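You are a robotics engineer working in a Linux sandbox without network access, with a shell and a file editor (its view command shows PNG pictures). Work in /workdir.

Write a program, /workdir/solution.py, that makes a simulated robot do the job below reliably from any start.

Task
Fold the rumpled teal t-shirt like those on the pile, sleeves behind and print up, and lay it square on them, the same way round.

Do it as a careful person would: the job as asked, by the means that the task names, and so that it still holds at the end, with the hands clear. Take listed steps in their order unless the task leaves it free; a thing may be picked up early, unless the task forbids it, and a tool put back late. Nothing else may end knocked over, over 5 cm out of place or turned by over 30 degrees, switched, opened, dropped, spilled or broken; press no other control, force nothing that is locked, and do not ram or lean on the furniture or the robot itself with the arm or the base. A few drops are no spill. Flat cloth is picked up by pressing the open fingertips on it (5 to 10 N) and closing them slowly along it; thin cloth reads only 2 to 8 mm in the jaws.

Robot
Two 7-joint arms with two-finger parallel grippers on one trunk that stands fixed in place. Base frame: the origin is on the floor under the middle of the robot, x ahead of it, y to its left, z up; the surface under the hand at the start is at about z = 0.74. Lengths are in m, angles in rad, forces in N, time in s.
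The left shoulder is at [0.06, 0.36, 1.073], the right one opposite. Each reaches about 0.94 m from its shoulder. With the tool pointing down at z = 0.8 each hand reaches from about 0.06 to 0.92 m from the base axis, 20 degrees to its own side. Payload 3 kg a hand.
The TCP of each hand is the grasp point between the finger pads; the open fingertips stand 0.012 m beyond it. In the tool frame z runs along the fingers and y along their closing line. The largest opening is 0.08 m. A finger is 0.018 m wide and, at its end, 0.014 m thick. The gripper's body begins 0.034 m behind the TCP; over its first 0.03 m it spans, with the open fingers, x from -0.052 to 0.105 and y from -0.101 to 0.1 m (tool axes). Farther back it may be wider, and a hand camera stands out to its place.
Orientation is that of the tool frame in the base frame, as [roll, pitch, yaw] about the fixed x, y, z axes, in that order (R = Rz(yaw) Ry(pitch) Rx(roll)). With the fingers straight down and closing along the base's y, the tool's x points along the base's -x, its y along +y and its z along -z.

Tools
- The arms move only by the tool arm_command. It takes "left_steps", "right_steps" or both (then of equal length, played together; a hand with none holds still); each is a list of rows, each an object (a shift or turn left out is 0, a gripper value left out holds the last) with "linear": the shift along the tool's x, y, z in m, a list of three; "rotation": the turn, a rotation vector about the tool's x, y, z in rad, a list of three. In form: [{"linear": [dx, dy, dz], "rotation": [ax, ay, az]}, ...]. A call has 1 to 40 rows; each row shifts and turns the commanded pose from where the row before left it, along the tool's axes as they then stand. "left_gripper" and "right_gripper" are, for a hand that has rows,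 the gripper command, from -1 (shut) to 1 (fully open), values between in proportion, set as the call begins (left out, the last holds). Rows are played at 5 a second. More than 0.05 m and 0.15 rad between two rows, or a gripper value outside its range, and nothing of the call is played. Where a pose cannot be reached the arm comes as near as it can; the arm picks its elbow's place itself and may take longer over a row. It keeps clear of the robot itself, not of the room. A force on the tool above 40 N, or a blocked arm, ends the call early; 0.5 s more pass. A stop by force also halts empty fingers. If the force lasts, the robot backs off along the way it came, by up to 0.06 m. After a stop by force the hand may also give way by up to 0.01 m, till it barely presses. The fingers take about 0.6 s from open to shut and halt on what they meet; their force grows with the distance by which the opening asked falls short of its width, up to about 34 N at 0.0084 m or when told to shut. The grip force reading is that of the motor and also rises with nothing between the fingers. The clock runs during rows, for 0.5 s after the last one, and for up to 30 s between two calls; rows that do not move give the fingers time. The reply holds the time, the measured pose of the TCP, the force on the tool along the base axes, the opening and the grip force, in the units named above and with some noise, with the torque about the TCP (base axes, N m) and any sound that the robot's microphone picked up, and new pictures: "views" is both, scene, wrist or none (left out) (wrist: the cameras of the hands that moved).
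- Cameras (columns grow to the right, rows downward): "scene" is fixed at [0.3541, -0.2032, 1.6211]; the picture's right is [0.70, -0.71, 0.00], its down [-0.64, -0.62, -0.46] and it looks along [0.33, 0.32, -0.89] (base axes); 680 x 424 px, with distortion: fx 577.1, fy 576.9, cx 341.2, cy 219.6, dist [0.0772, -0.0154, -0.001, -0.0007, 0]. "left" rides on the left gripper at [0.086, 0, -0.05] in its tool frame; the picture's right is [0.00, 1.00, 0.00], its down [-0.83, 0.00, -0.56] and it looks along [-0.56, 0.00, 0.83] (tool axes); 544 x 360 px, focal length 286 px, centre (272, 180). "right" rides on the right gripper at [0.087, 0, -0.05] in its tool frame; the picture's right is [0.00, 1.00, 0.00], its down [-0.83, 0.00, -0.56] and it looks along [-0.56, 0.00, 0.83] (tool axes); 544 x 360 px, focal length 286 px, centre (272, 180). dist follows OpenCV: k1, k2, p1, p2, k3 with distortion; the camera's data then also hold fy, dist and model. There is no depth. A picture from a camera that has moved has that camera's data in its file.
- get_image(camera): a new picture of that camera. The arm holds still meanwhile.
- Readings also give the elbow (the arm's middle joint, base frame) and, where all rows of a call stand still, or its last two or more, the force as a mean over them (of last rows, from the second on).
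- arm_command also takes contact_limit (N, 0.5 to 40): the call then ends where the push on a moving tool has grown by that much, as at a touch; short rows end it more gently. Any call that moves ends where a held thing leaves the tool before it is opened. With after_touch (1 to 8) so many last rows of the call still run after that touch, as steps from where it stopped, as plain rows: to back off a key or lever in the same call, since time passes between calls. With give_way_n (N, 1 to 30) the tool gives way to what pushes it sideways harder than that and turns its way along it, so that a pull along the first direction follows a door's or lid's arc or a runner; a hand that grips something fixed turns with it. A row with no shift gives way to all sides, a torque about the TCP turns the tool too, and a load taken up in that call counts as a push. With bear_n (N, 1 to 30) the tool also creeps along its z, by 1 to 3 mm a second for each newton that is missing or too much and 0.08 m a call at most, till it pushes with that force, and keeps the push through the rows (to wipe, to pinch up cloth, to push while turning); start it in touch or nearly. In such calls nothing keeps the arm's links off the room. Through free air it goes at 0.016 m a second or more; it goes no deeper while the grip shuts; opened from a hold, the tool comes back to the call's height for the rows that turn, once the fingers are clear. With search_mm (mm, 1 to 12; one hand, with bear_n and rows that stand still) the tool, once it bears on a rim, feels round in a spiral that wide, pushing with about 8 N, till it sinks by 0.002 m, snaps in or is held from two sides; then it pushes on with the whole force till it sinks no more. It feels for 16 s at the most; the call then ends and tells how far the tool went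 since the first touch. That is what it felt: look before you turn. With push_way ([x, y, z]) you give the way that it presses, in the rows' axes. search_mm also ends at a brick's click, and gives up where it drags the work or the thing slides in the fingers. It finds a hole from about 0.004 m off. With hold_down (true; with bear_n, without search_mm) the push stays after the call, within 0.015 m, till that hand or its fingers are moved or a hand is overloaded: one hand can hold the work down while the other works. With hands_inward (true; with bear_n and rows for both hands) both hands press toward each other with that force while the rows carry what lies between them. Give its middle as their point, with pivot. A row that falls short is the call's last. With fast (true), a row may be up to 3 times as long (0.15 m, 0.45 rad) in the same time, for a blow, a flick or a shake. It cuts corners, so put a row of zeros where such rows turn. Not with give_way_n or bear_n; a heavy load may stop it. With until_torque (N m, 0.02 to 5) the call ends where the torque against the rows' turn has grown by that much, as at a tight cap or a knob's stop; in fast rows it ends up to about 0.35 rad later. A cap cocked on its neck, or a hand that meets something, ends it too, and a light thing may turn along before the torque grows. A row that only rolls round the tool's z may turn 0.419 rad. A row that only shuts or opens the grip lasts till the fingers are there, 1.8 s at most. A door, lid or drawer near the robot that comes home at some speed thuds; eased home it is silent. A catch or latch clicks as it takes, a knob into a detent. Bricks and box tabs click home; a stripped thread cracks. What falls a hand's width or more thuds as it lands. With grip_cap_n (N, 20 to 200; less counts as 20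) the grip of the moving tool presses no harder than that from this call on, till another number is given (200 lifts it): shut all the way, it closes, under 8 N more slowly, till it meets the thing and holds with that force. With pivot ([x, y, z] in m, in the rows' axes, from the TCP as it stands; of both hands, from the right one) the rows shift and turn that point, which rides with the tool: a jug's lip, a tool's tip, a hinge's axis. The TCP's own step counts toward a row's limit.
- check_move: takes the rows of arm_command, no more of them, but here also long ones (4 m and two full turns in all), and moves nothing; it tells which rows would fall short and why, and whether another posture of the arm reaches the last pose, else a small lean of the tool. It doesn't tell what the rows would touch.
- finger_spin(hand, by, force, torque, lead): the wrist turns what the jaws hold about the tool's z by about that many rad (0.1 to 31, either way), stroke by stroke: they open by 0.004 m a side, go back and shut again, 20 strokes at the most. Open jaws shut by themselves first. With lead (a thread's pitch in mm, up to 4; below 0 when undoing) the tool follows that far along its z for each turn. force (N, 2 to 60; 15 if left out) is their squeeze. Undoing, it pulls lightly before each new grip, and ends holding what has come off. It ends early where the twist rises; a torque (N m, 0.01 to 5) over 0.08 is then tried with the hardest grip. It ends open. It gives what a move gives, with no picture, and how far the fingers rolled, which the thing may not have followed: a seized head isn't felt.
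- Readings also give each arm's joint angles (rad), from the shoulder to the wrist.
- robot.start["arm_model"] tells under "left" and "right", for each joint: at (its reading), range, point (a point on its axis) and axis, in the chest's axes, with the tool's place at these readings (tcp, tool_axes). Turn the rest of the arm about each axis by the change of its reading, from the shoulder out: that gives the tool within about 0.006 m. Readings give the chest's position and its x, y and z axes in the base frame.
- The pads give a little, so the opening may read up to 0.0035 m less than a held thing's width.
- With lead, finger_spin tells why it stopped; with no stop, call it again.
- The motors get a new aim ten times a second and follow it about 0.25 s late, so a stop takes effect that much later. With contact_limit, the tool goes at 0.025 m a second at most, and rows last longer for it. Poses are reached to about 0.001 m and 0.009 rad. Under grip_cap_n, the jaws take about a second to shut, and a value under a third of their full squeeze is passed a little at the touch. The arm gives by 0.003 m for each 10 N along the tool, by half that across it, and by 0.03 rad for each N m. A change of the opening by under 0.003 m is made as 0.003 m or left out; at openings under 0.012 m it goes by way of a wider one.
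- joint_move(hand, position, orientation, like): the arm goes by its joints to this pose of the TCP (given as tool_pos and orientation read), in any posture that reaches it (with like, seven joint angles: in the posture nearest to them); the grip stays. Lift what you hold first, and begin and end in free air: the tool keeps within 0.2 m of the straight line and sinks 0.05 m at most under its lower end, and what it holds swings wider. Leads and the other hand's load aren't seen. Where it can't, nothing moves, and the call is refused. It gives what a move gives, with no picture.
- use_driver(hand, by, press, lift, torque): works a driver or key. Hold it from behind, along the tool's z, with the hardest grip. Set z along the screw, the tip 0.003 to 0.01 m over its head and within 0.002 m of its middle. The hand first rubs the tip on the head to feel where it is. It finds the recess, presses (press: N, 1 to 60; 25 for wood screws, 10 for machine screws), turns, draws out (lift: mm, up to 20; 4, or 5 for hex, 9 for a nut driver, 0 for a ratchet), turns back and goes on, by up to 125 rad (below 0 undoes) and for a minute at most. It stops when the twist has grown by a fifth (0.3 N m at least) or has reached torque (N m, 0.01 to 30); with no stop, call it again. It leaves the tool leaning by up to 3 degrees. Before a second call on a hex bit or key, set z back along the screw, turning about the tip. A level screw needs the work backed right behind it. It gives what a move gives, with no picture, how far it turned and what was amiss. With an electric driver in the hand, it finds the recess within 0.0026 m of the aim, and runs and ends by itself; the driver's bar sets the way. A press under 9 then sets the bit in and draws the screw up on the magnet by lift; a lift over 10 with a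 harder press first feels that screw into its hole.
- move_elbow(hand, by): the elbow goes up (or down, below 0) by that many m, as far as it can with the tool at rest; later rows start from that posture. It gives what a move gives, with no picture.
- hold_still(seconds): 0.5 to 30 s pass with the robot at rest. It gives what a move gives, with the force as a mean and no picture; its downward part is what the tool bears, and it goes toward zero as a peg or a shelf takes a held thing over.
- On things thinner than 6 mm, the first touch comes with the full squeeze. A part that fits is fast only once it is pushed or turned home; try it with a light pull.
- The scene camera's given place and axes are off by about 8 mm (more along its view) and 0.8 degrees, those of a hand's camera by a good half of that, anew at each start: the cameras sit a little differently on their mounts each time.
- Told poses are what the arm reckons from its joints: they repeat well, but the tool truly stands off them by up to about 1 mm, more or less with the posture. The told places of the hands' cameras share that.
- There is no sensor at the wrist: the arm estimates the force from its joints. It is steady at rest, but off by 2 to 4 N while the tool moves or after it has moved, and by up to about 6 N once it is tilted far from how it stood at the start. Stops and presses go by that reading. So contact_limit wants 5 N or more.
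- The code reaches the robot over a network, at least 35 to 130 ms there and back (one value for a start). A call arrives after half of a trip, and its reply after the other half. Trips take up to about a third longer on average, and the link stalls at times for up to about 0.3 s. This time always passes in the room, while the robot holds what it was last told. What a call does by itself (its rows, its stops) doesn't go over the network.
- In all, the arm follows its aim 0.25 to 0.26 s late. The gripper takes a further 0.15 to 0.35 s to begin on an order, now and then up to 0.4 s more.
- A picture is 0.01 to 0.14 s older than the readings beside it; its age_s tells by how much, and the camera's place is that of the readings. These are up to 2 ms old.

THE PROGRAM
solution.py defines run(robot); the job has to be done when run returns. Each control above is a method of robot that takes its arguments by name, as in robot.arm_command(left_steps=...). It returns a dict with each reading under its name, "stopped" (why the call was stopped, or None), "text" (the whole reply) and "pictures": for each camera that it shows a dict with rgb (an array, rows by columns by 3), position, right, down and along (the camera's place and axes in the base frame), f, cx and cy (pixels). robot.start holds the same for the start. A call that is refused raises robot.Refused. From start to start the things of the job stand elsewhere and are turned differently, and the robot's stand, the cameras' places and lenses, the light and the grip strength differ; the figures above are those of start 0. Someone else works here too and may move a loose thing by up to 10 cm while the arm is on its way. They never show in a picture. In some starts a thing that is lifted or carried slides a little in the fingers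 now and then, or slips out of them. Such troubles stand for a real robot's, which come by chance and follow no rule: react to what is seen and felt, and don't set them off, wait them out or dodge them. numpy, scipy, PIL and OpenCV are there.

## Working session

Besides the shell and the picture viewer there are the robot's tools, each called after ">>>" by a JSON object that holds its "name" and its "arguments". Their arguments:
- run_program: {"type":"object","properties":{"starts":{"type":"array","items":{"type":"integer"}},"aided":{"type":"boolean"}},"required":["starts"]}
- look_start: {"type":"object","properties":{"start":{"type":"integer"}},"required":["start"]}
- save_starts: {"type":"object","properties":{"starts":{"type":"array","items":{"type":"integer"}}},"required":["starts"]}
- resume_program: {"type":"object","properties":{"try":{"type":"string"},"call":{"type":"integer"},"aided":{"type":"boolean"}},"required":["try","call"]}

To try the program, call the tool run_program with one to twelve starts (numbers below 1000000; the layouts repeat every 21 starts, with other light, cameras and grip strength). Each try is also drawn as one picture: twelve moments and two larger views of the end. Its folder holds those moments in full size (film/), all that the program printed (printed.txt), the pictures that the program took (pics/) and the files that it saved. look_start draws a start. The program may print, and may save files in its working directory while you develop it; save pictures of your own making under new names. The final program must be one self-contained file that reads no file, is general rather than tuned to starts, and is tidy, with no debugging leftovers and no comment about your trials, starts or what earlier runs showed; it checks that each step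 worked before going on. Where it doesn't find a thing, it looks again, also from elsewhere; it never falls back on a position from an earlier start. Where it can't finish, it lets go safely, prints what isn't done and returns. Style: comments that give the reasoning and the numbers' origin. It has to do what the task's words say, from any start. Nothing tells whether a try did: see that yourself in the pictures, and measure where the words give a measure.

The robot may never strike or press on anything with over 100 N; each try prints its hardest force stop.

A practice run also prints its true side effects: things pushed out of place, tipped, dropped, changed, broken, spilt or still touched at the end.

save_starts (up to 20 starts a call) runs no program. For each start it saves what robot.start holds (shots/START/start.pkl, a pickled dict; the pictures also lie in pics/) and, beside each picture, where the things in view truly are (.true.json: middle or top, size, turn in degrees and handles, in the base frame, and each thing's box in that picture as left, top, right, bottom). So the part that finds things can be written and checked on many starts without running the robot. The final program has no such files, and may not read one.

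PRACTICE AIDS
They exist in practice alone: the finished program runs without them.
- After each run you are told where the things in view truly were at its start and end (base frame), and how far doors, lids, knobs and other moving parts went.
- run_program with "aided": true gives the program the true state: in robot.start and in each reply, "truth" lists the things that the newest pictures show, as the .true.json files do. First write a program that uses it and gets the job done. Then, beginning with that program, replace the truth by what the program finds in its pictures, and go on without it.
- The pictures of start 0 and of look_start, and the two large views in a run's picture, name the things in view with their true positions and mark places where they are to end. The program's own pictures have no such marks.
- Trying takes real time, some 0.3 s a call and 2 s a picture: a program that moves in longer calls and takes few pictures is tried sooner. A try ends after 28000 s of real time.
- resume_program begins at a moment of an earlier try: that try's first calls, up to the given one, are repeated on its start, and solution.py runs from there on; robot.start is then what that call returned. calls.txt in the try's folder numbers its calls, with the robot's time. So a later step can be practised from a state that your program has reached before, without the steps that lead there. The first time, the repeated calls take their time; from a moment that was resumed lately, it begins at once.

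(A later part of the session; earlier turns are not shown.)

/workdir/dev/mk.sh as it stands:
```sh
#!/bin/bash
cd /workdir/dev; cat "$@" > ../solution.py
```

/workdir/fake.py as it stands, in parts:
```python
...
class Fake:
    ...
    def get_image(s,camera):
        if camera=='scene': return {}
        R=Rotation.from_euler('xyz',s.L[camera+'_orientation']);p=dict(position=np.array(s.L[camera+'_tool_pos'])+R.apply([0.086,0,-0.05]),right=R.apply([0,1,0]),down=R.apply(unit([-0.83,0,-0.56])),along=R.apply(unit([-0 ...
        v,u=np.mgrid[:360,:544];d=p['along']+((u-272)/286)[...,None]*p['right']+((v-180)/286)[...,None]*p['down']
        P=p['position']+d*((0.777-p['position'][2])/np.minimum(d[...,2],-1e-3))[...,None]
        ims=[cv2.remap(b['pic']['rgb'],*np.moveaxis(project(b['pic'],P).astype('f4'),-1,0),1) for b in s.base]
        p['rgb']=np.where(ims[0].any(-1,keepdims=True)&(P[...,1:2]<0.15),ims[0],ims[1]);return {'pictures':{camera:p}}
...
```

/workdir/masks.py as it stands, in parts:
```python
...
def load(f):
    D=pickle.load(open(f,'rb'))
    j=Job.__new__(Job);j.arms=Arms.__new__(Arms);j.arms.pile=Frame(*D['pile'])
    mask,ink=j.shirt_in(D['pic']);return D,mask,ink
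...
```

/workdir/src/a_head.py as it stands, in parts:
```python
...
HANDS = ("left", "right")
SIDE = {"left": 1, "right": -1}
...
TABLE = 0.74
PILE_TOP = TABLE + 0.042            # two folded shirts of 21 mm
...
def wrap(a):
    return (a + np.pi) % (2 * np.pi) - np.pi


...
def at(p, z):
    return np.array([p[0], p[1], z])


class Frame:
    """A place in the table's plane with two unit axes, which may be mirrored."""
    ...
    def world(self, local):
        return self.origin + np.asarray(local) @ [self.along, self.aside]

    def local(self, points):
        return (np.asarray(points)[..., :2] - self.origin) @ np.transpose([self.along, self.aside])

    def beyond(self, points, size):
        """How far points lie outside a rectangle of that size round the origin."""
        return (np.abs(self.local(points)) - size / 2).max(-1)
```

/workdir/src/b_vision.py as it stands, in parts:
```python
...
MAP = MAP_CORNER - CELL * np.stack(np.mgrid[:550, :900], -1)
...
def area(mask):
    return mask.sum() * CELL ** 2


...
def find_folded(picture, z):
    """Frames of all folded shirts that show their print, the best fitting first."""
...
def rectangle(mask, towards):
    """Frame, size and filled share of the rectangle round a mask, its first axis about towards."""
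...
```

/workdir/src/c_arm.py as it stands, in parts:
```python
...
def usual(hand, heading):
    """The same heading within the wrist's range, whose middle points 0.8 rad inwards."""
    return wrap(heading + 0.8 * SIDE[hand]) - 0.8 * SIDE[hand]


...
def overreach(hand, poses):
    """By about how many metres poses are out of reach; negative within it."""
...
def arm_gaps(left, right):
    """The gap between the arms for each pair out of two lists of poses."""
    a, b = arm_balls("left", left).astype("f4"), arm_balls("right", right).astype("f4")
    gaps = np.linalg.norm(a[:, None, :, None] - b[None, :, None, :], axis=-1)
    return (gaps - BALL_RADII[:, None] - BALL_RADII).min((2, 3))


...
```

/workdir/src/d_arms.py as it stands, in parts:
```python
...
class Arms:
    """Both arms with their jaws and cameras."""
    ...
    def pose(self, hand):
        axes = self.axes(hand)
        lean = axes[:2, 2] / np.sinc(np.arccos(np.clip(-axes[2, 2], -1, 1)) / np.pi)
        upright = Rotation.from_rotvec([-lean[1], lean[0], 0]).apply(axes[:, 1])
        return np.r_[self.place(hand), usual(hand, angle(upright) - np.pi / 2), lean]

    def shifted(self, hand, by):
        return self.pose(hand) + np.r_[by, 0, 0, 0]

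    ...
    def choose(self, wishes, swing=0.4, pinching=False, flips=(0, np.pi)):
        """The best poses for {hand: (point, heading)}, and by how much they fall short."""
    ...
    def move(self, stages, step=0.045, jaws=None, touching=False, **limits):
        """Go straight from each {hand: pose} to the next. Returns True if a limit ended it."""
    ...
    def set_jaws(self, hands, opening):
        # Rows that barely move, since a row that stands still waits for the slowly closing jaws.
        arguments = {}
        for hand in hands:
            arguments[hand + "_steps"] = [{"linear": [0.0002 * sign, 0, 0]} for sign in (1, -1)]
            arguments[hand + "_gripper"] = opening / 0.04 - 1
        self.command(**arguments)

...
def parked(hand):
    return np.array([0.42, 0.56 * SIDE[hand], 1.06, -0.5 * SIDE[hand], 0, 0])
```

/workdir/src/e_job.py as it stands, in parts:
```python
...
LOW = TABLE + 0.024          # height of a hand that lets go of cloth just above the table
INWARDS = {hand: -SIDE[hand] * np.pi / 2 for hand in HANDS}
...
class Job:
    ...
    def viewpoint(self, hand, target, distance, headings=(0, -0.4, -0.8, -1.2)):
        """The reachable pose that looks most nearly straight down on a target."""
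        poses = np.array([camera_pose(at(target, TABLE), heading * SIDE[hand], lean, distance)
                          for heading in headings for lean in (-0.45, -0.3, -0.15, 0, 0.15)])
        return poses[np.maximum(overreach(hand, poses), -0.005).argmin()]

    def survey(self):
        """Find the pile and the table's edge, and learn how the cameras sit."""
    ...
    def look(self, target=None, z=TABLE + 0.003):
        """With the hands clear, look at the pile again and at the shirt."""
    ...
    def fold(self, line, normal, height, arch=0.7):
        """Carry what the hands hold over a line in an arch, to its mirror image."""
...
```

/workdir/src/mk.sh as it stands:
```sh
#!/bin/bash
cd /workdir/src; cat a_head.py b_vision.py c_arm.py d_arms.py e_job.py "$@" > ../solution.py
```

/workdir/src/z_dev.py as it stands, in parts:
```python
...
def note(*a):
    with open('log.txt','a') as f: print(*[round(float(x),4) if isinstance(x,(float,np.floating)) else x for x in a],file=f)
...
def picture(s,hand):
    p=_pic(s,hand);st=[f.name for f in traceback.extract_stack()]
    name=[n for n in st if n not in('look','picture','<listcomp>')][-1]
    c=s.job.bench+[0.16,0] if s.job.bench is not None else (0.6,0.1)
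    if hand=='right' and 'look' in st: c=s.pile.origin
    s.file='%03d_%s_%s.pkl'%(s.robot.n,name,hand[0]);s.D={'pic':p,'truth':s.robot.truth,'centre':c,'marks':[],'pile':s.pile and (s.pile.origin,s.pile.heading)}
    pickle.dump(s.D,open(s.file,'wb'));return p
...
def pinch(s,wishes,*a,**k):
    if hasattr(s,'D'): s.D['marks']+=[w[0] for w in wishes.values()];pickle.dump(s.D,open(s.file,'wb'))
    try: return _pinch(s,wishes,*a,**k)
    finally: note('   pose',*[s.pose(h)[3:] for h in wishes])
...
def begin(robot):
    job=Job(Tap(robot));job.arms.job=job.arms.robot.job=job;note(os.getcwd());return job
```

View /workdir/runs/012_start0/film.png

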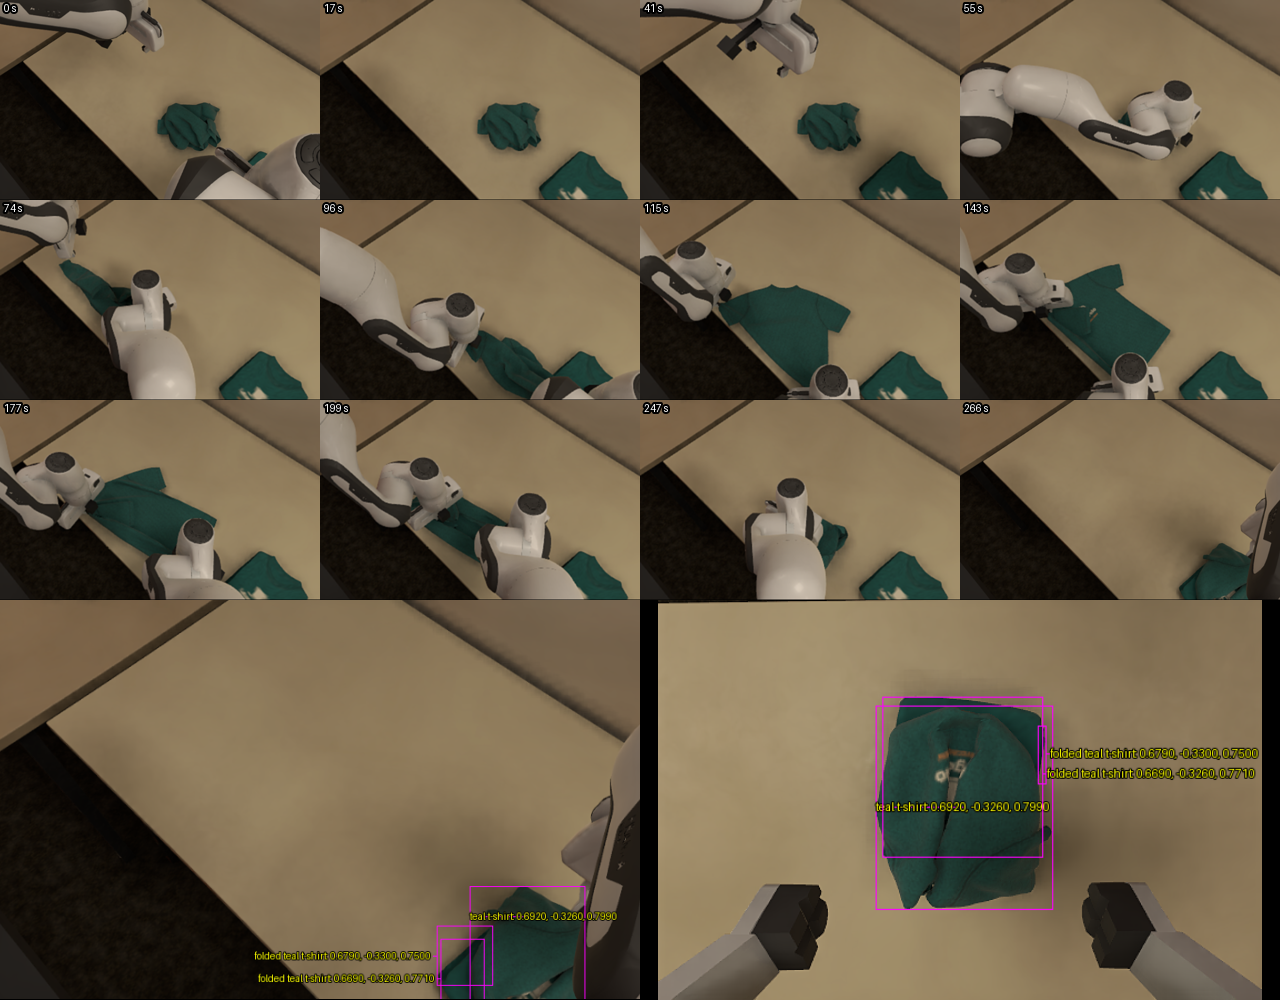

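```bash
cd /workdir; cat > src/x2.py <<'EOF'
def snap(job): job.arms.robot.get_image(camera='scene')
def top_view(job,tag):
    arms=job.arms
    arms.move([{'left':parked('left'),'right':job.viewpoint('right',arms.pile.origin,0.42)}],jaws=0.08)
    p=arms.picture('right');F=find_folded(p,PILE_TOP+0.012)
    note('top',tag,[(arms.pile.local(f.origin),wrap(f.heading-arms.pile.heading)) for f in F])
    snap(job)
    return F
def restore(job,st):
    f='/workdir/state_%d.pkl'%st
    if not os.path.exists(f):
        job.survey();pickle.dump((job.arms.pile.origin,job.arms.pile.heading,job.arms.mount_error,job.edge,job.bench),open(f,'wb'))
    o,h,job.arms.mount_error,job.edge,job.bench=pickle.load(open(f,'rb'));job.arms.pile=Frame(o,h)
def end_of(mask,frame,aside):
    along,side=frame.local(MAP[mask]).T
    return along[np.abs(side-aside)<0.008].max()
def pair(job,frame,ahead,z,half,swing=0):
    return job.arms.choose({h:(at(frame.world((ahead,SIDE[h]*half)),z),usual(h,frame.heading+INWARDS[h])) for h in HANDS},swing)[0]
def grab(job,wishes,**k):
    arms=job.arms
    poses,fault=arms.choose(wishes,0,True,k.get('flips',(0,np.pi)));note('fault',fault)
    arms.move([{hand: poses[hand] + [0, 0.14 * SIDE[hand], 0.14, 0, 0, 0] for hand in HANDS}])
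    arms.pinch(wishes,swing=0,**k)
def let_go(job,forward,opening=0.03):
    arms=job.arms;arms.holding=set();arms.set_jaws(HANDS,opening)
    arms.move([{h:arms.shifted(h,at(d*forward,u)) for h in HANDS} for d,u in ((0.035,0.004),(0.06,0.07))],step=0.02)
    arms.move([{hand: arms.shifted(hand, [0, 0.12 * SIDE[hand], 0.05]) for hand in HANDS}])
def halve(job,toward,over=0.0):
    arms=job.arms
    mask,ink=job.look();strip,size,fill=rectangle(mask,toward);note('strip',size,fill,area(ink))
    half=size[1]/2-0.018
    G={h:strip.world((end_of(mask,strip,-SIDE[h]*half)-0.013,-SIDE[h]*half)) for h in HANDS}
    grab(job,{h:(at(p,TABLE+0.001),strip.heading+np.pi/2) for h,p in G.items()})
    job.fold(strip.world((over,0)),strip.along,LOW+0.008,arch=0.8);snap(job)
    let_go(job,-strip.along)
    return -strip.along
def carry(job,toward):
    arms=job.arms
    mask,ink=job.look(z=TABLE+0.010);P,size,fill=rectangle(mask,toward);note('packet',size,fill,area(ink))
    half=size[1]/2-0.018
    ends={h:end_of(mask,P,SIDE[h]*half) for h in HANDS};note(ends)
    ahead=np.mean(list(ends.values()))-0.022
    grab(job,{h:(at(P.world((ahead,SIDE[h]*half)),TABLE+0.002),P.heading+INWARDS[h]) for h in HANDS},opening=0.04,flips=[0])
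    hang=ahead+size[0]/2
    arms.move([pair(job,P,ahead-b*hang,TABLE+u,half) for b,u in ((0.05,0.07),(0.25,0.15),(0.7,hang+0.09))],step=0.03);snap(job)
    Q=arms.pile;start=Q.world((-size[0]/2-0.04,0));p0=P.world((ahead-0.7*hang,0));turn=wrap(Q.heading-P.heading)
    arms.move([pair(job,Frame(p0+t*(start-p0),P.heading+t*turn),0,TABLE+hang+0.09,half) for t in (0.25,0.5,0.75,1)],step=0.03);snap(job)
    arms.move([pair(job,Q,a,PILE_TOP+u,half) for a,u in ((-size[0]/2-0.03,hang-0.01),(-size[0]/2+0.01,hang-0.03),(ahead-0.07,0.07),(ahead,0.028))],step=0.02);snap(job)
    let_go(job,Q.along,0.04)
def run(robot):
    job=begin(robot);st=int(os.getcwd().split('start')[1].split('_')[0]);job.arms.robot.cap=9999
    try:
        restore(job,st)
        t=halve(job,np.array([0,-1.]))
        carry(job,t);top_view(job,0)
    except Exception:
        note(traceback.format_exc())
EOF
cd src; ./mk.sh z_dev.py x2.py; cd ..; cat > t2.py <<'EOF'
exec(open('/workdir/fake.py').read().split("run(Fake(")[0])
R=Fake(int(sys.argv[1]),[]);job=begin(R);job.survey();arms=job.arms
_mv=Arms.move
def mv(s,stages,*a,**k):
    prev={h:s.pose(h) for h in HANDS};worst=[9,-9]
    for g in stages:
        nx={h:g.get(h,prev[h]) for h in HANDS}
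        for t in np.linspace(0,1,6):
            P={h:prev[h]+t*(nx[h]-prev[h]) for h in HANDS}
            worst=[min(worst[0],arm_gaps(P['left'][None],P['right'][None])[0,0]),max(worst[1],*[overreach(h,P[h]) for h in HANDS])]
        prev=nx
    note('      gap/over',np.array(worst),*[prev[h][3:] for h in HANDS]);return _mv(s,stages,*a,**k)
Arms.move=mv
c=job.bench+[0.11,0];note('=====')
for along in (1,-1):
    note('=====',along)
    strip=Frame(c,along*(np.pi/2+0.13));packet=Frame(strip.world((-0.11,0)),strip.heading+np.pi)
    ms=[strip.beyond(MAP,np.array([0.435,0.18]))<0,packet.beyond(MAP,np.array([0.22,0.18]))<0]
    job.shirt_in=lambda *a:(lambda m:(m,m&False))(ms.pop(0))
    try: carry(job,halve(job,strip.along))
    except Setback as e: note('SETBACK',e);arms.holding.clear()
os.system('sed -n "/=====/,\$p" log.txt | cut -c1-190')
EOF
python3 t2.py 3 2>&1 | grep -v "set_jaws"; sed -n 118,124p runs/011_start3/calls.txt
```

```text
/workdir/t2.py:22: SyntaxWarning: invalid escape sequence '\$'
  os.system('sed -n "/=====/,\$p" log.txt | cut -c1-190')
=====
===== 1
      gap/over [ 0.123 -0.055] [ 0.   -0.45 -0.  ] [ 0.   -0.45 -0.  ]
26 t=38.0 look/mv L [0.528 0.14  1.192] w80.0 g0 fz0 R [ 0.517 -0.363  1.073] w80.0 g0 fz0  r0
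strip [0.437 0.182] 0.9848 0.0
fault 0.0
      gap/over [ 0.167 -0.066] [ 0.13  -0.297 -0.039] [0.13  0.297 0.039]
29 t=41.3 grab/mv L [0.548 0.492 0.896] w80.0 g0 fz0 R [0.399 0.193 0.896] w80.0 g0 fz0  r0
      gap/over [ 0.029 -0.034] [ 0.13  -0.297 -0.039] [0.13  0.297 0.039]
30 t=43.6 pinch/mv L [0.548 0.352 0.756] w30.0 g0 fz0 R [0.399 0.333 0.756] w30.0 g0 fz0  r0
   pose [ 0.13  -0.297 -0.039] [0.13  0.297 0.039]
      gap/over [ 0.04  -0.023] [ 0.13 -0.45  0.  ] [0.13 0.15 0.  ]
33 t=50.1 fold/mv L [ 0.601 -0.053  0.772] w3.0 g0 fz0 R [ 0.452 -0.072  0.772] w3.0 g0 fz0  r0
      gap/over [0.042 0.012] [ 0.13 -0.45  0.  ] [ 0.13  0.15 -0.  ]
36 t=52.7 let_go/mv L [ 0.608 -0.113  0.842] w30.0 g0 fz0 R [ 0.46  -0.132  0.842] w30.0 g0 fz0  r0
      gap/over [0.042 0.012] [ 0.13 -0.45  0.  ] [ 0.13  0.15 -0.  ]
37 t=53.8 let_go/mv L [0.608 0.007 0.892] w30.0 g0 fz0 R [ 0.46  -0.252  0.892] w30.0 g0 fz0  r0
      gap/over [ 0.15  -0.014] [ 0.   -0.45 -0.  ] [ 0.   -0.45 -0.  ]
38 t=55.9 look/mv L [0.528 0.14  1.192] w80.0 g0 fz0 R [ 0.518 -0.363  1.073] w80.0 g0 fz0  r0
packet [0.222 0.182] 0.9803 0.0
{'left': np.float64(0.10990892360980489), 'right': np.float64(0.10977650352066752)}
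fault 0.0
      gap/over [ 0.181 -0.025] [-3.012 -0.297 -0.039] [0.13  0.099 0.013]
41 t=61.4 grab/mv L [0.6   0.093 0.897] w80.0 g0 fz0 R [ 0.453 -0.206  0.895] w80.0 g0 fz0  r0
      gap/over [ 0.046 -0.025] [-3.012 -0.297 -0.039] [0.13  0.099 0.013]
42 t=63.7 pinch/mv L [ 0.6   -0.047  0.757] w40.0 g0 fz0 R [ 0.453 -0.066  0.755] w40.0 g0 fz0  r0
   pose [-3.012 -0.297 -0.039] [0.13  0.099 0.013]
      gap/over [ 0.039 -0.005] [-3.012  0.     0.   ] [0.13  0.39  0.225]
45 t=68.4 carry/mv L [0.58  0.091 1.029] w3.0 g0 fz0 R [0.435 0.072 1.029] w3.0 g0 fz0  r0
      gap/over [ 0.041 -0.024] [-1.68  0.    0.  ] [1.462 0.075 0.13 ]
47 t=72.1 carry/mv L [ 0.38  -0.174  1.029] w3.0 g0 fz0 R [ 0.364 -0.319  1.029] w3.0 g0 fz0  r0
      gap/over [ 0.054 -0.016] [-1.68 -0.   -0.15] [1.462 0.    0.   ]
49 t=76.4 carry/mv L [ 0.617 -0.2    0.81 ] w3.0 g0 fz0 R [ 0.601 -0.346  0.81 ] w3.0 g0 fz0  r0
      gap/over [0.055 0.03 ] [-1.68  0.   -0.15] [ 1.462  0.    -0.   ]
52 t=79.0 let_go/mv L [ 0.677 -0.207  0.88 ] w40.0 g0 fz0 R [ 0.661 -0.352  0.88 ] w40.0 g0 fz0  r0
      gap/over [0.055 0.03 ] [-1.68  0.   -0.15] [ 1.462  0.    -0.   ]
53 t=80.1 let_go/mv L [ 0.677 -0.087  0.93 ] w40.0 g0 fz0 R [ 0.661 -0.472  0.93 ] w40.0 g0 fz0  r0
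===== -1
      gap/over [ 0.284 -0.041] [ 0.   -0.45 -0.  ] [ 0.   -0.45 -0.  ]
54 t=83.4 look/mv L [0.528 0.14  1.192] w80.0 g0 fz0 R [ 0.518 -0.363  1.073] w80.0 g0 fz0  r0
strip [0.437 0.182] 0.9848 0.0
fault 0.0
      gap/over [0.181 0.002] [-0.13   0.297 -0.039] [ 3.012 -0.099  0.013]
57 t=88.9 grab/mv L [0.399 0.087 0.896] w80.0 g0 fz0 R [ 0.546 -0.212  0.894] w80.0 g0 fz0  r0
      gap/over [0.044 0.002] [-0.13   0.297 -0.039] [ 3.012 -0.099  0.013]
58 t=91.2 pinch/mv L [ 0.399 -0.053  0.756] w30.0 g0 fz0 R [ 0.546 -0.072  0.754] w30.0 g0 fz0  r0
   pose [-0.13   0.297 -0.039] [ 3.012 -0.099  0.013]
      gap/over [0.04  0.012] [-0.13  0.15 -0.26] [3.412 0.3   0.52 ]
61 t=97.9 fold/mv L [0.452 0.352 0.772] w3.0 g0 fz0 R [0.599 0.333 0.772] w3.0 g0 fz0  r0
      gap/over [0.04  0.049] [-0.13  0.15 -0.26] [3.412 0.3   0.52 ]
64 t=100.5 let_go/mv L [0.46  0.412 0.842] w30.0 g0 fz0 R [0.607 0.392 0.842] w30.0 g0 fz0  r0
      gap/over [0.041 0.049] [-0.13  0.15 -0.26] [3.412 0.3   0.52 ]
65 t=101.6 let_go/mv L [0.46  0.532 0.892] w30.0 g0 fz0 R [0.607 0.272 0.892] w30.0 g0 fz0  r0
      gap/over [ 0.151 -0.041] [ 0.   -0.45 -0.  ] [ 0.   -0.45 -0.  ]
66 t=107.9 look/mv L [0.528 0.14  1.192] w80.0 g0 fz0 R [ 0.518 -0.363  1.073] w80.0 g0 fz0  r0
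packet [0.222 0.182] 0.9803 0.0
{'left': np.float64(0.10994474931142166), 'right': np.float64(0.10981790111531936)}
fault 0.0591
      gap/over [ 0.145 -0.006] [-0.13   0.198 -0.026] [ 3.012  0.397 -0.052]
69 t=113.6 grab/mv L [0.452 0.486 0.896] w80.0 g0 fz0 R [0.596 0.187 0.897] w80.0 g0 fz0  r0
   pose [-0.13   0.198 -0.026] [ 3.012  0.397 -0.052]
SETBACK the cloth is out of reach
118 331.9 s arm_command
119 332.9 s arm_command
120 336.7 s arm_command
121 336.8 s get_image
122 337.1 s get_image
123 343.4 s arm_command
124 346.0 s arm_command
```

```bash
cd /workdir/src; wc -l *.py; cat a_head.py b_vision.py
```

```text
   68 a_head.py
  184 b_vision.py
   91 c_arm.py
  175 d_arms.py
  343 e_job.py
   44 x1.py
   57 x2.py
   31 z_dev.py
  993 total
"""Fold the rumpled t-shirt like those on the pile and lay it on them."""
import itertools

import cv2
import numpy as np
from scipy import ndimage
from scipy.optimize import least_squares
from scipy.spatial.transform import Rotation

HANDS = ("left", "right")
SIDE = {"left": 1, "right": -1}
OTHER = {"left": "right", "right": "left"}

TABLE = 0.74
PILE_TOP = TABLE + 0.042            # two folded shirts of 21 mm
PILE_SIZE = np.array([0.213, 0.176])  # outline of a folded shirt: length, width


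class Setback(Exception):
    """A step did not come out as planned; the shirt has to be looked at anew."""


# ---------------------------------------------------------------- plane geometry

def wrap(a):
    return (a + np.pi) % (2 * np.pi) - np.pi


def unit(v):
    return np.asarray(v, float) / np.linalg.norm(v)


def way(a):
    return np.array([np.cos(a), np.sin(a)])


def angle(v):
    return np.arctan2(v[1], v[0])


def across(v):
    """v turned a quarter to the left."""
    return np.array([-v[1], v[0]])


def at(p, z):
    return np.array([p[0], p[1], z])


class Frame:
    """A place in the table's plane with two unit axes, which may be mirrored."""

    def __init__(self, origin, heading, mirror=1):
        self.origin, self.heading, self.mirror = np.asarray(origin, float), heading, mirror
        self.along = way(heading)
        self.aside = mirror * across(self.along)

    def world(self, local):
        return self.origin + np.asarray(local) @ [self.along, self.aside]

    def local(self, points):
        return (np.asarray(points)[..., :2] - self.origin) @ np.transpose([self.along, self.aside])

    def beyond(self, points, size):
        """How far points lie outside a rectangle of that size round the origin."""
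        return (np.abs(self.local(points)) - size / 2).max(-1)


# ---------------------------------------------------------------- pictures

# Pictures are redrawn as maps of the table: rows run towards the robot, columns to its right.
CELL = 0.002
MAP_CORNER = np.array([1.2, 0.95])
MAP = MAP_CORNER - CELL * np.stack(np.mgrid[:550, :900], -1)


def project(picture, points):
    """Pixels of points in a hand camera's picture."""
    d = np.asarray(points, float) - picture["position"]
    depth = np.maximum(d @ picture["along"], 1e-3)
    return np.stack([picture["cx"] + picture["f"] * (d @ picture["right"]) / depth,
                     picture["cy"] + picture["f"] * (d @ picture["down"]) / depth], -1)


def redraw(picture, z):
    """The picture as a map of the level z, black where the camera does not look."""
    pixels = project(picture, np.dstack([MAP, np.full(MAP.shape[:2], z)])).astype("f4")
    return cv2.remap(picture["rgb"].astype("f4"), pixels[..., 0], pixels[..., 1], cv2.INTER_LINEAR)


def teal(image):
    """Green against red is 0.3 on the cloth, and 0 or less on table, floor and robot."""
    red, green, _ = cv2.split(cv2.GaussianBlur(image, (0, 0), 0.8))
    return (green - red) / (green + red + 12) > 0.09


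def area(mask):
    return mask.sum() * CELL ** 2


def regions(mask, least):
    """The connected parts of a mask of at least that area (m²), largest first."""
    labels, count = ndimage.label(mask)
    areas = np.bincount(labels.ravel(), minlength=count + 1)[1:] * CELL ** 2
    return [labels == i + 1 for i in np.argsort(-areas) if areas[i] >= least]


def cloth_and_print(image):
    """Masks of all cloth, and of what it encloses that is brighter than itself."""
    plain = ndimage.binary_opening(teal(image))
    cloth = ndimage.binary_fill_holes(plain)
    red = image[..., 0]
    return cloth, cloth & ~plain & (red > 1.5 * np.median(red[plain]) if plain.any() else False)


def edge_distance(mask):
    """A function for the distance of points from the mask's edge, negative inside."""
    field = CELL * (cv2.distanceTransform((~mask).astype("u1"), cv2.DIST_L2, 5)
                    - cv2.distanceTransform(mask.astype("u1"), cv2.DIST_L2, 5))
    return lambda points: ndimage.map_coordinates(
        field, np.moveaxis((MAP_CORNER - points) / CELL, -1, 0), order=1, mode="nearest")


def rim(mask):
    """The points along the outline of a mask, in order."""
    contours, _ = cv2.findContours(mask.astype("u1"), cv2.RETR_EXTERNAL, cv2.CHAIN_APPROX_NONE)
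    column, row = max(contours, key=len)[:, 0].T
    return MAP[row, column]


def trace(corners, step=0.008):
    """Points along a line through these corners."""
    corners = np.asarray(corners, float)
    run = np.r_[0, np.cumsum(np.linalg.norm(np.diff(corners, axis=0), axis=1))]
    marks = np.linspace(0, run[-1], int(run[-1] / step) + 1)
    return np.stack([np.interp(marks, run, c) for c in corners.T], -1)


def settle(distance, outline, frame):
    """Shift and turn a frame till an outline given in it lies on the mask's edge.

    Returns the new frame and the outline's distances from the edge."""
    middle = outline.mean(0)

    def moved(x):
        turned = Frame((0, 0), frame.heading + x[2], frame.mirror)
        return Frame(frame.world(middle) + x[:2] - turned.world(middle), turned.heading, frame.mirror)

    # Misfits over 3 mm count for less and less, so a hidden stretch does not pull.
    fit = least_squares(lambda x: np.r_[distance(moved(x).world(outline)), 0.05 * x[:2], 0.01 * x[2]],
                        np.zeros(3), loss="cauchy", f_scale=0.003, x_scale=[1, 1, 8])
    return moved(fit.x), fit.fun[:-3]


# The outline of a folded shirt, from its middle towards the collar and to its side: the
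# shoulders slope, the collar's corners stand highest. Its print lies 45 mm below the middle.
FOLDED = trace([(0.097, 0), (0.106, 0.048), (0.088, 0.086), (-0.1, 0.084), (-0.106, 0.07),
                (-0.106, -0.07), (-0.1, -0.084), (0.088, -0.086), (0.106, -0.048), (0.097, 0)])
PRINT_BELOW = 0.045


def print_marks(image):
    """The middles of all prints in a map, each weighted by its brightness."""
    _, ink = cloth_and_print(image)
    marks = []
    for patch in regions(ndimage.binary_dilation(ink, iterations=5), 0.003):
        red = image[..., 0][patch]
        weight = np.maximum(red - np.percentile(red, 25) * 1.25, 0)
        marks.append(weight @ MAP[patch] / weight.sum())
    return marks


def find_folded(picture, z):
    """Frames of all folded shirts that show their print, the best fitting first."""
    image = redraw(picture, z)
    distance = edge_distance(cloth_and_print(image)[0])
    found = []
    for mark in print_marks(image):
        guesses = [Frame(mark + PRINT_BELOW * way(a), a) for a in np.arange(0, 2 * np.pi, 0.05)]
        guess = min(guesses, key=lambda f: np.minimum(np.abs(distance(f.world(FOLDED))), 0.02).mean())
        frame, gaps = settle(distance, FOLDED, guess)
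        if np.mean(np.abs(gaps) < 0.008) > 0.6 and gaps.max() < 0.02:
            found.append((np.abs(gaps).mean(), frame))
    return [frame for _, frame in sorted(found, key=lambda f: f[0])]


# Half the flat shirt's outline, measured in pictures: from the middle of the hem towards
# the collar, and towards one side.
LENGTH, HALF_WIDTH = 0.44, 0.154
COLLAR_CORNER, SLEEVE_TIP = np.array([LENGTH, 0.048]), np.array([0.335, 0.25])
NECK = trace([(0.433, -0.035), (0.427, -0.017), (0.427, 0.017), COLLAR_CORNER, (0.431, 0.062), (0.408, 0.125)], 0.005)
SLEEVE = trace([(0.397, 0.155), SLEEVE_TIP, (0.258, 0.198), (0.272, 0.16)])
FLANK = trace([(0.21, 0.157), (0, HALF_WIDTH), (0, 0.03)])


def find_neck(mask, tolerance):
    """Look for the collar and the far shoulder lying flat. Returns the shirt's frame, or None."""
    distance = edge_distance(mask)
    neck, rest = NECK[::2], np.vstack([SLEEVE[::2], FLANK[:27:3]])

    def misfit(frame, shifts):
        # Other cloth may hide an edge, but no edge can lie on the bare table. Sleeve and flank
        # swing about more than the neck, so they count for less.
        costs = [np.where(gaps > 0, gaps, np.minimum(-gaps, 0.012)).mean(-1)
                 for gaps in (distance(shifts + frame.world(part)) for part in (neck, rest))]
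        return costs[0] + 0.15 * costs[1]

    corners, fits = rim(mask)[::2, None], []
    for mirror, aside in itertools.product((1, -1), np.arange(-1.2, 1.2, 0.1)):
        turned = Frame((0, 0), aside - mirror * np.pi / 2, mirror)
        shifts = corners - turned.world(COLLAR_CORNER)
        guess = Frame(shifts[misfit(turned, shifts).argmin(), 0], turned.heading, mirror)
        fits.append(settle(distance, NECK, guess)[0])
    frame = min(fits, key=lambda f: misfit(f, 0))
    return frame if misfit(frame, 0) < tolerance else None


def tip(points, direction):
    """Where to pinch the corner of the cloth that stands out farthest in a direction."""
    reach = points @ direction
    end = points[reach > reach.max() - 0.004]
    end = end[np.linalg.norm(end - end.mean(0), axis=1).argmin()]
    near = points[np.linalg.norm(points - end, axis=1) < 0.04]
    return end + 0.016 * unit(near.mean(0) - end)


def hem_corner(mask, neck):
    """Where to pinch the hem corner on the side of that shoulder."""
    return tip(MAP[mask], unit(neck.aside - 1.2 * neck.along))


def flat_side(mask, neck):
    """The shirt's frame if that whole side lies flat from collar to hem, else None."""
    collar, corner = neck.world((0.427, 0)), hem_corner(mask, neck)
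    turned = Frame((0, 0), angle(collar - corner) + neck.mirror * np.arctan2(0.143, 0.416), neck.mirror)
    guess = Frame(corner - turned.world((0.011, 0.143)), turned.heading, neck.mirror)
    flank, gaps = settle(edge_distance(mask), FLANK, guess)
    # The knit shears a little as it is laid; a pleat moves the collar by 35 mm or more.
    if np.abs(gaps).max() > 0.012 or np.linalg.norm(flank.local(collar) - (0.415, 0)) > 0.03:
        return None
    return Frame(flank.origin, angle(collar - flank.origin), neck.mirror)


def rectangle(mask, towards):
    """Frame, size and filled share of the rectangle round a mask, its first axis about towards."""
    outline = rim(mask)
    turned = min((Frame((0, 0), angle(towards) + turn) for turn in np.arange(-0.5, 0.5, 0.01)),
                 key=lambda frame: np.ptp(frame.local(outline), axis=0).prod())
    local = turned.local(outline)
    size = np.ptp(local, axis=0) + CELL
    middle = turned.world((local.min(0) + local.max(0)) / 2)
    return Frame(middle, turned.heading), size, area(mask) / size.prod()
```

```bash
cd /workdir/src; cat c_arm.py d_arms.py
```

```text
# ---------------------------------------------------------------- the arms' geometry
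#
# A pose is [x, y, z, heading, lean x, lean y]. The heading points from the hand's camera to
# its fingers, and the jaws close across it; the lean tips the fingers that way from straight
# down. The functions here take whole arrays of poses.

def shoulder(hand):
    return np.array([0.06, 0.36 * SIDE[hand], 1.073])


def tool_axes(poses):
    poses = np.asarray(poses, float)
    none = np.zeros(poses.shape[:-1])
    lean = Rotation.from_rotvec(np.stack([poses[..., 5], -poses[..., 4], none], -1))
    spin = Rotation.from_rotvec(np.stack([none, none, poses[..., 3]], -1))
    return (lean * spin).as_matrix() @ np.diag([-1.0, 1.0, -1.0])


def usual(hand, heading):
    """The same heading within the wrist's range, whose middle points 0.8 rad inwards."""
    return wrap(heading + 0.8 * SIDE[hand]) - 0.8 * SIDE[hand]


def dot(a, b):
    return (a * b).sum(-1, keepdims=True)


def wrist(hand, poses, axes):
    """The wrist lies 0.207 m behind the TCP and 0.088 m off the tool's axis (arm model)."""
    z = axes[..., 2]
    knuckle = poses[..., :3] - 0.207 * z
    back = shoulder(hand) - knuckle
    back -= dot(back, z) * z
    return knuckle + 0.088 * back / np.sqrt(dot(back, back))


def overreach(hand, poses):
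    """By about how many metres poses are out of reach; negative within it."""
    poses = np.asarray(poses, float)
    axes = tool_axes(poses)
    too_far = np.linalg.norm(wrist(hand, poses, axes) - shoulder(hand), axis=-1) - 0.70
    out = poses[..., :2] - shoulder(hand)[:2]
    radius = np.linalg.norm(out, axis=-1)
    # The last joint turns the heading 1.8 rad outwards and 3.35 rad inwards from straight out.
    outwards = SIDE[hand] * (poses[..., 3] - np.arctan2(out[..., 1], out[..., 0]))
    twisted = 0.1 * np.maximum(outwards - 1.8, -3.35 - outwards)
    # Close to the shoulder the elbow cannot fold enough to point the fingers outwards.
    lean = dot(axes[..., :2, 2], out)[..., 0] / radius
    cramped = 0.2 * (lean - 1.3 * (radius - 0.25) - 1.2 * np.maximum(0, poses[..., 2] - 0.9))
    return np.max([too_far, twisted, cramped], axis=0)


# The lowest corners of the gripper's body and camera, in the tool's axes.
UNDERSIDE = np.array([(x, s * y, -0.034) for x, y in ((0.105, 0.025), (0.03, 0.1), (-0.03, 0.1), (-0.052, 0.04))
                      for s in (1, -1)])
# Balls that cover gripper, camera and flange: place in the tool's axes, and radius.
HAND_BALLS = np.array([(0, -0.07, -0.07, 0.036), (0, -0.035, -0.07, 0.036), (0, 0, -0.07, 0.04),
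                       (0, 0.035, -0.07, 0.036), (0, 0.07, -0.07, 0.036), (0.08, 0, -0.06, 0.032),
                       (0, 0, -0.13, 0.055), (0, 0, -0.19, 0.052), (0, 0, -0.25, 0.048)])
BALL_RADII = np.r_[HAND_BALLS[:, 3], [0.065] * 5]


def in_base(poses, axes, points):
    return poses[..., None, :3] + np.einsum("...ij,nj->...ni", axes, points)


def arm_balls(hand, poses):
    """Middles of balls that cover the hand and the forearm, with the elbow up."""
    axes = tool_axes(poses)
    joint = wrist(hand, poses, axes)
    span = np.linalg.norm(joint - shoulder(hand), axis=-1, keepdims=True)
    out = (joint - shoulder(hand)) / span
    up = [0, 0, 1] - out[..., 2:] * out
    foot = (0.327 ** 2 - 0.393 ** 2 + span ** 2) / (2 * span)  # upper arm and forearm
    elbow = shoulder(hand) + foot * out + up * np.sqrt(np.maximum(0.327 ** 2 - foot ** 2, 0) / dot(up, up))
    forearm = np.stack([joint + t * (elbow - joint) for t in (0, 0.15, 0.3, 0.5, 0.75)], -2)
    return np.concatenate([in_base(poses, axes, HAND_BALLS[:, :3]), forearm], -2)


def arm_gaps(left, right):
    """The gap between the arms for each pair out of two lists of poses."""
    a, b = arm_balls("left", left).astype("f4"), arm_balls("right", right).astype("f4")
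    gaps = np.linalg.norm(a[:, None, :, None] - b[None, :, None, :], axis=-1)
    return (gaps - BALL_RADII[:, None] - BALL_RADII).min((2, 3))


def tip_height(lean):
    """How far the fingertips (12 mm beyond the TCP, 18 mm wide) reach below the TCP."""
    return 0.012 * np.cos(lean) + 0.009 * np.abs(np.sin(lean))


# ---------------------------------------------------------------- driving the arms

class Arms:
    """Both arms with their jaws and cameras."""

    def __init__(self, robot):
        self.robot, self.reading = robot, robot.start
        self.aim = {}        # commanded places of hands that rest on something
        self.holding = set()
        self.pile = None
        self.mount_error = {hand: np.zeros(6) for hand in HANDS}

    def place(self, hand):
        return np.array(self.reading[hand + "_tool_pos"], float)

    def axes(self, hand):
        return Rotation.from_euler("xyz", self.reading[hand + "_orientation"]).as_matrix()

    def pose(self, hand):
        axes = self.axes(hand)
        lean = axes[:2, 2] / np.sinc(np.arccos(np.clip(-axes[2, 2], -1, 1)) / np.pi)
        upright = Rotation.from_rotvec([-lean[1], lean[0], 0]).apply(axes[:, 1])
        return np.r_[self.place(hand), usual(hand, angle(upright) - np.pi / 2), lean]

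    def shifted(self, hand, by):
        return self.pose(hand) + np.r_[by, 0, 0, 0]

    # -- choosing how to hold the hands

    def options(self, hand, point, heading, swing, pinching, flips):
        """Poses at a point, with headings up to swing from the one wished, and their faults.

        For a pinch the hand may be turned right round, the point is on the surface, and the
        hand leans only so that both fingertips stay level."""
        turns = np.linspace(-swing, swing, 2 * int(np.ceil(swing / 0.2)) + 1)
        if pinching:
            rows = [(*(point[:2] - 0.006 * np.sin(lean) * way(h)), point[2] + tip_height(lean) + 0.0005,
                     h, *(lean * way(h)), abs(turn))
                    for turn, flip, lean in itertools.product(turns, flips, np.arange(-0.6, 0.41, 0.1))
                    for h in [usual(hand, heading + turn + flip)]]
        else:
            leans = [(0, 0)] + [r * way(a) for r in np.arange(0.15, 1.1, 0.15) for a in np.arange(12) * np.pi / 6]
            rows = [(*point, heading + turn, *lean, abs(turn)) for turn in turns for lean in leans]
        poses, turned = np.array(rows)[:, :6], np.array(rows)[:, 6]
        corners = in_base(poses, tool_axes(poses), UNDERSIDE)
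        floor = np.full(corners.shape[:2], TABLE + 0.012)
        if self.pile:
            floor[self.pile.beyond(corners, PILE_SIZE) < 0.025] = PILE_TOP + 0.003
        faults = np.maximum(overreach(hand, poses), 0) + np.maximum((floor - corners[..., 2]).max(1), 0)
        # A centimetre of fault outweighs any lean, turn or twist of the wrist.
        costs = (100 * faults + 0.3 * turned + 0.3 * np.linalg.norm(poses[:, 4:], axis=1)
                 + 0.03 * np.abs(poses[:, 3] + 0.8 * SIDE[hand]))
        return poses, costs, faults

    def choose(self, wishes, swing=0.4, pinching=False, flips=(0, np.pi)):
        """The best poses for {hand: (point, heading)}, and by how much they fall short."""
        found = {hand: self.options(hand, *wish, swing, pinching, flips) for hand, wish in wishes.items()}
        best = {hand: np.argsort(costs)[:120] for hand, (_, costs, _) in found.items()}
        picks, crowding = {hand: order[0] for hand, order in best.items()}, 0
        if len(found) == 2:
            crowded = np.maximum(0.04 - arm_gaps(*(found[h][0][best[h]] for h in HANDS)), 0)
            total = 30 * crowded + np.add.outer(*(found[h][1][best[h]] for h in HANDS))
            pair = np.unravel_index(total.argmin(), total.shape)
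            picks, crowding = {h: best[h][i] for h, i in zip(HANDS, pair)}, crowded[pair] - 0.02
        return ({hand: found[hand][0][i] for hand, i in picks.items()},
                max(crowding, *(found[hand][2][i] for hand, i in picks.items())))

    def through(self, stages, swing=0.4):
        """Poses for a list of {hand: point}, each with about the heading the hand has now."""
        return [self.choose({hand: (point, self.pose(hand)[3]) for hand, point in stage.items()}, swing)[0]
                for stage in stages]

    # -- moving

    def command(self, **arguments):
        self.reading = self.robot.arm_command(**arguments)
        for hand in list(self.holding):
            if self.reading[hand + "_width"] < 0.0007:  # empty jaws read 0, cloth 2 mm or more
                self.holding.discard(hand)
                raise Setback(f"the cloth slipped from the {hand} hand")
        return self.reading["stopped"]

    def move(self, stages, step=0.045, jaws=None, touching=False, **limits):
        """Go straight from each {hand: pose} to the next. Returns True if a limit ended it."""
        hands = [hand for hand in HANDS if any(hand in stage for stage in stages)]
        now = {hand: np.r_[self.aim.pop(hand, self.place(hand)), self.pose(hand)[3:]] for hand in hands}
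        axes = {hand: self.axes(hand) for hand in hands}
        rows = {hand: [] for hand in hands}
        for stage in stages:
            change = {hand: stage.get(hand, now[hand]) - now[hand] for hand in hands}
            count = int(max(max(np.linalg.norm(c[:3]) / step, np.linalg.norm(c[3:]) / 0.125)
                            for c in change.values())) + 1
            for hand, _ in itertools.product(hands, range(count)):
                now[hand] = now[hand] + change[hand] / count
                turn = Rotation.from_matrix(axes[hand].T @ tool_axes(now[hand])).as_rotvec()
                turn /= max(1, np.linalg.norm(turn) / 0.148)
                rows[hand].append({"linear": (axes[hand].T @ change[hand][:3] / count).tolist(),
                                   "rotation": turn.tolist()})
                axes[hand] = axes[hand] @ Rotation.from_rotvec(turn).as_matrix()
        for first in range(0, len(rows[hands[0]]), 40):
            arguments = {hand + "_steps": rows[hand][first:first + 40] for hand in hands}
            if jaws is not None:
                arguments.update({hand + "_gripper": jaws / 0.04 - 1 for hand in hands})
            stopped = self.command(**arguments, **limits)
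            if stopped and limits:
                return True
            if stopped:
                raise Setback(stopped)
        if touching:
            self.aim.update({hand: now[hand][:3] for hand in hands})
        if max(np.linalg.norm(self.place(hand) - now[hand][:3]) for hand in hands) > 0.025:
            raise Setback("an arm fell short of its goal")
        return False

    def set_jaws(self, hands, opening):
        # Rows that barely move, since a row that stands still waits for the slowly closing jaws.
        arguments = {}
        for hand in hands:
            arguments[hand + "_steps"] = [{"linear": [0.0002 * sign, 0, 0]} for sign in (1, -1)]
            arguments[hand + "_gripper"] = opening / 0.04 - 1
        self.command(**arguments)

    def pinch(self, wishes, swing=0.4, opening=0.03, clear=0.07, flips=(0, np.pi)):
        """Press the open fingertips on the cloth at {hand: (point, heading)} and close them."""
        poses, fault = self.choose({hand: (at(p, TABLE) if len(p) == 2 else p, heading)
                                    for hand, (p, heading) in wishes.items()}, swing, True, flips)
        if fault > 0.012:
            raise Setback("the cloth is out of reach")
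        # The steps shrink towards the table, as the arm overshoots a sudden stop. The cloth's
        # own thickness then gives the 5 to 10 N of pressure.
        self.move([{hand: pose + [0, 0, above, 0, 0, 0] for hand, pose in poses.items()}
                   for above in (clear, 0.022, 0.009, 0.003, 0)], jaws=opening, touching=True)
        self.set_jaws(poses, 0.013)  # gather the cloth first, then squeeze it
        self.set_jaws(poses, 0)
        caught = {hand for hand in poses if self.reading[hand + "_width"] > 0.001}
        self.holding |= caught
        if caught != set(poses):
            raise Setback("the fingers missed the cloth")

    def release(self, hands, opening=0.03, rise=0.07):
        hands = list(hands)
        self.holding -= set(hands)
        self.set_jaws(hands, opening)
        self.move([{hand: self.shifted(hand, [0, 0, rise]) for hand in hands}])

    # -- cameras

    def raw_picture(self, hand):
        return self.robot.get_image(camera=hand)["pictures"][hand]

    def picture(self, hand):
        return remounted(self.raw_picture(hand), self.mount_error[hand])


def remounted(picture, error):
    """The picture with its camera shifted and turned by error, given in the camera's axes."""
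    axes = np.transpose([picture["right"], picture["down"], picture["along"]])
    right, down, along = (axes @ Rotation.from_rotvec(error[3:]).as_matrix()).T
    return {**picture, "position": picture["position"] + axes @ error[:3],
            "right": right, "down": down, "along": along}


def camera_pose(target, heading, lean, distance, off_centre=(0, 0)):
    """The pose from which a hand's camera sees the target that far off its axis (tangents)."""
    pose = np.r_[0, 0, 0, heading, lean * way(heading)]
    right, down = off_centre
    ray = unit([-0.56 - 0.83 * down, right, 0.83 - 0.56 * down])  # the camera's axes in the tool's
    pose[:3] = target - tool_axes(pose) @ ([0.086, 0, -0.05] + distance * ray)
    return pose


def parked(hand):
    return np.array([0.42, 0.56 * SIDE[hand], 1.06, -0.5 * SIDE[hand], 0, 0])
```

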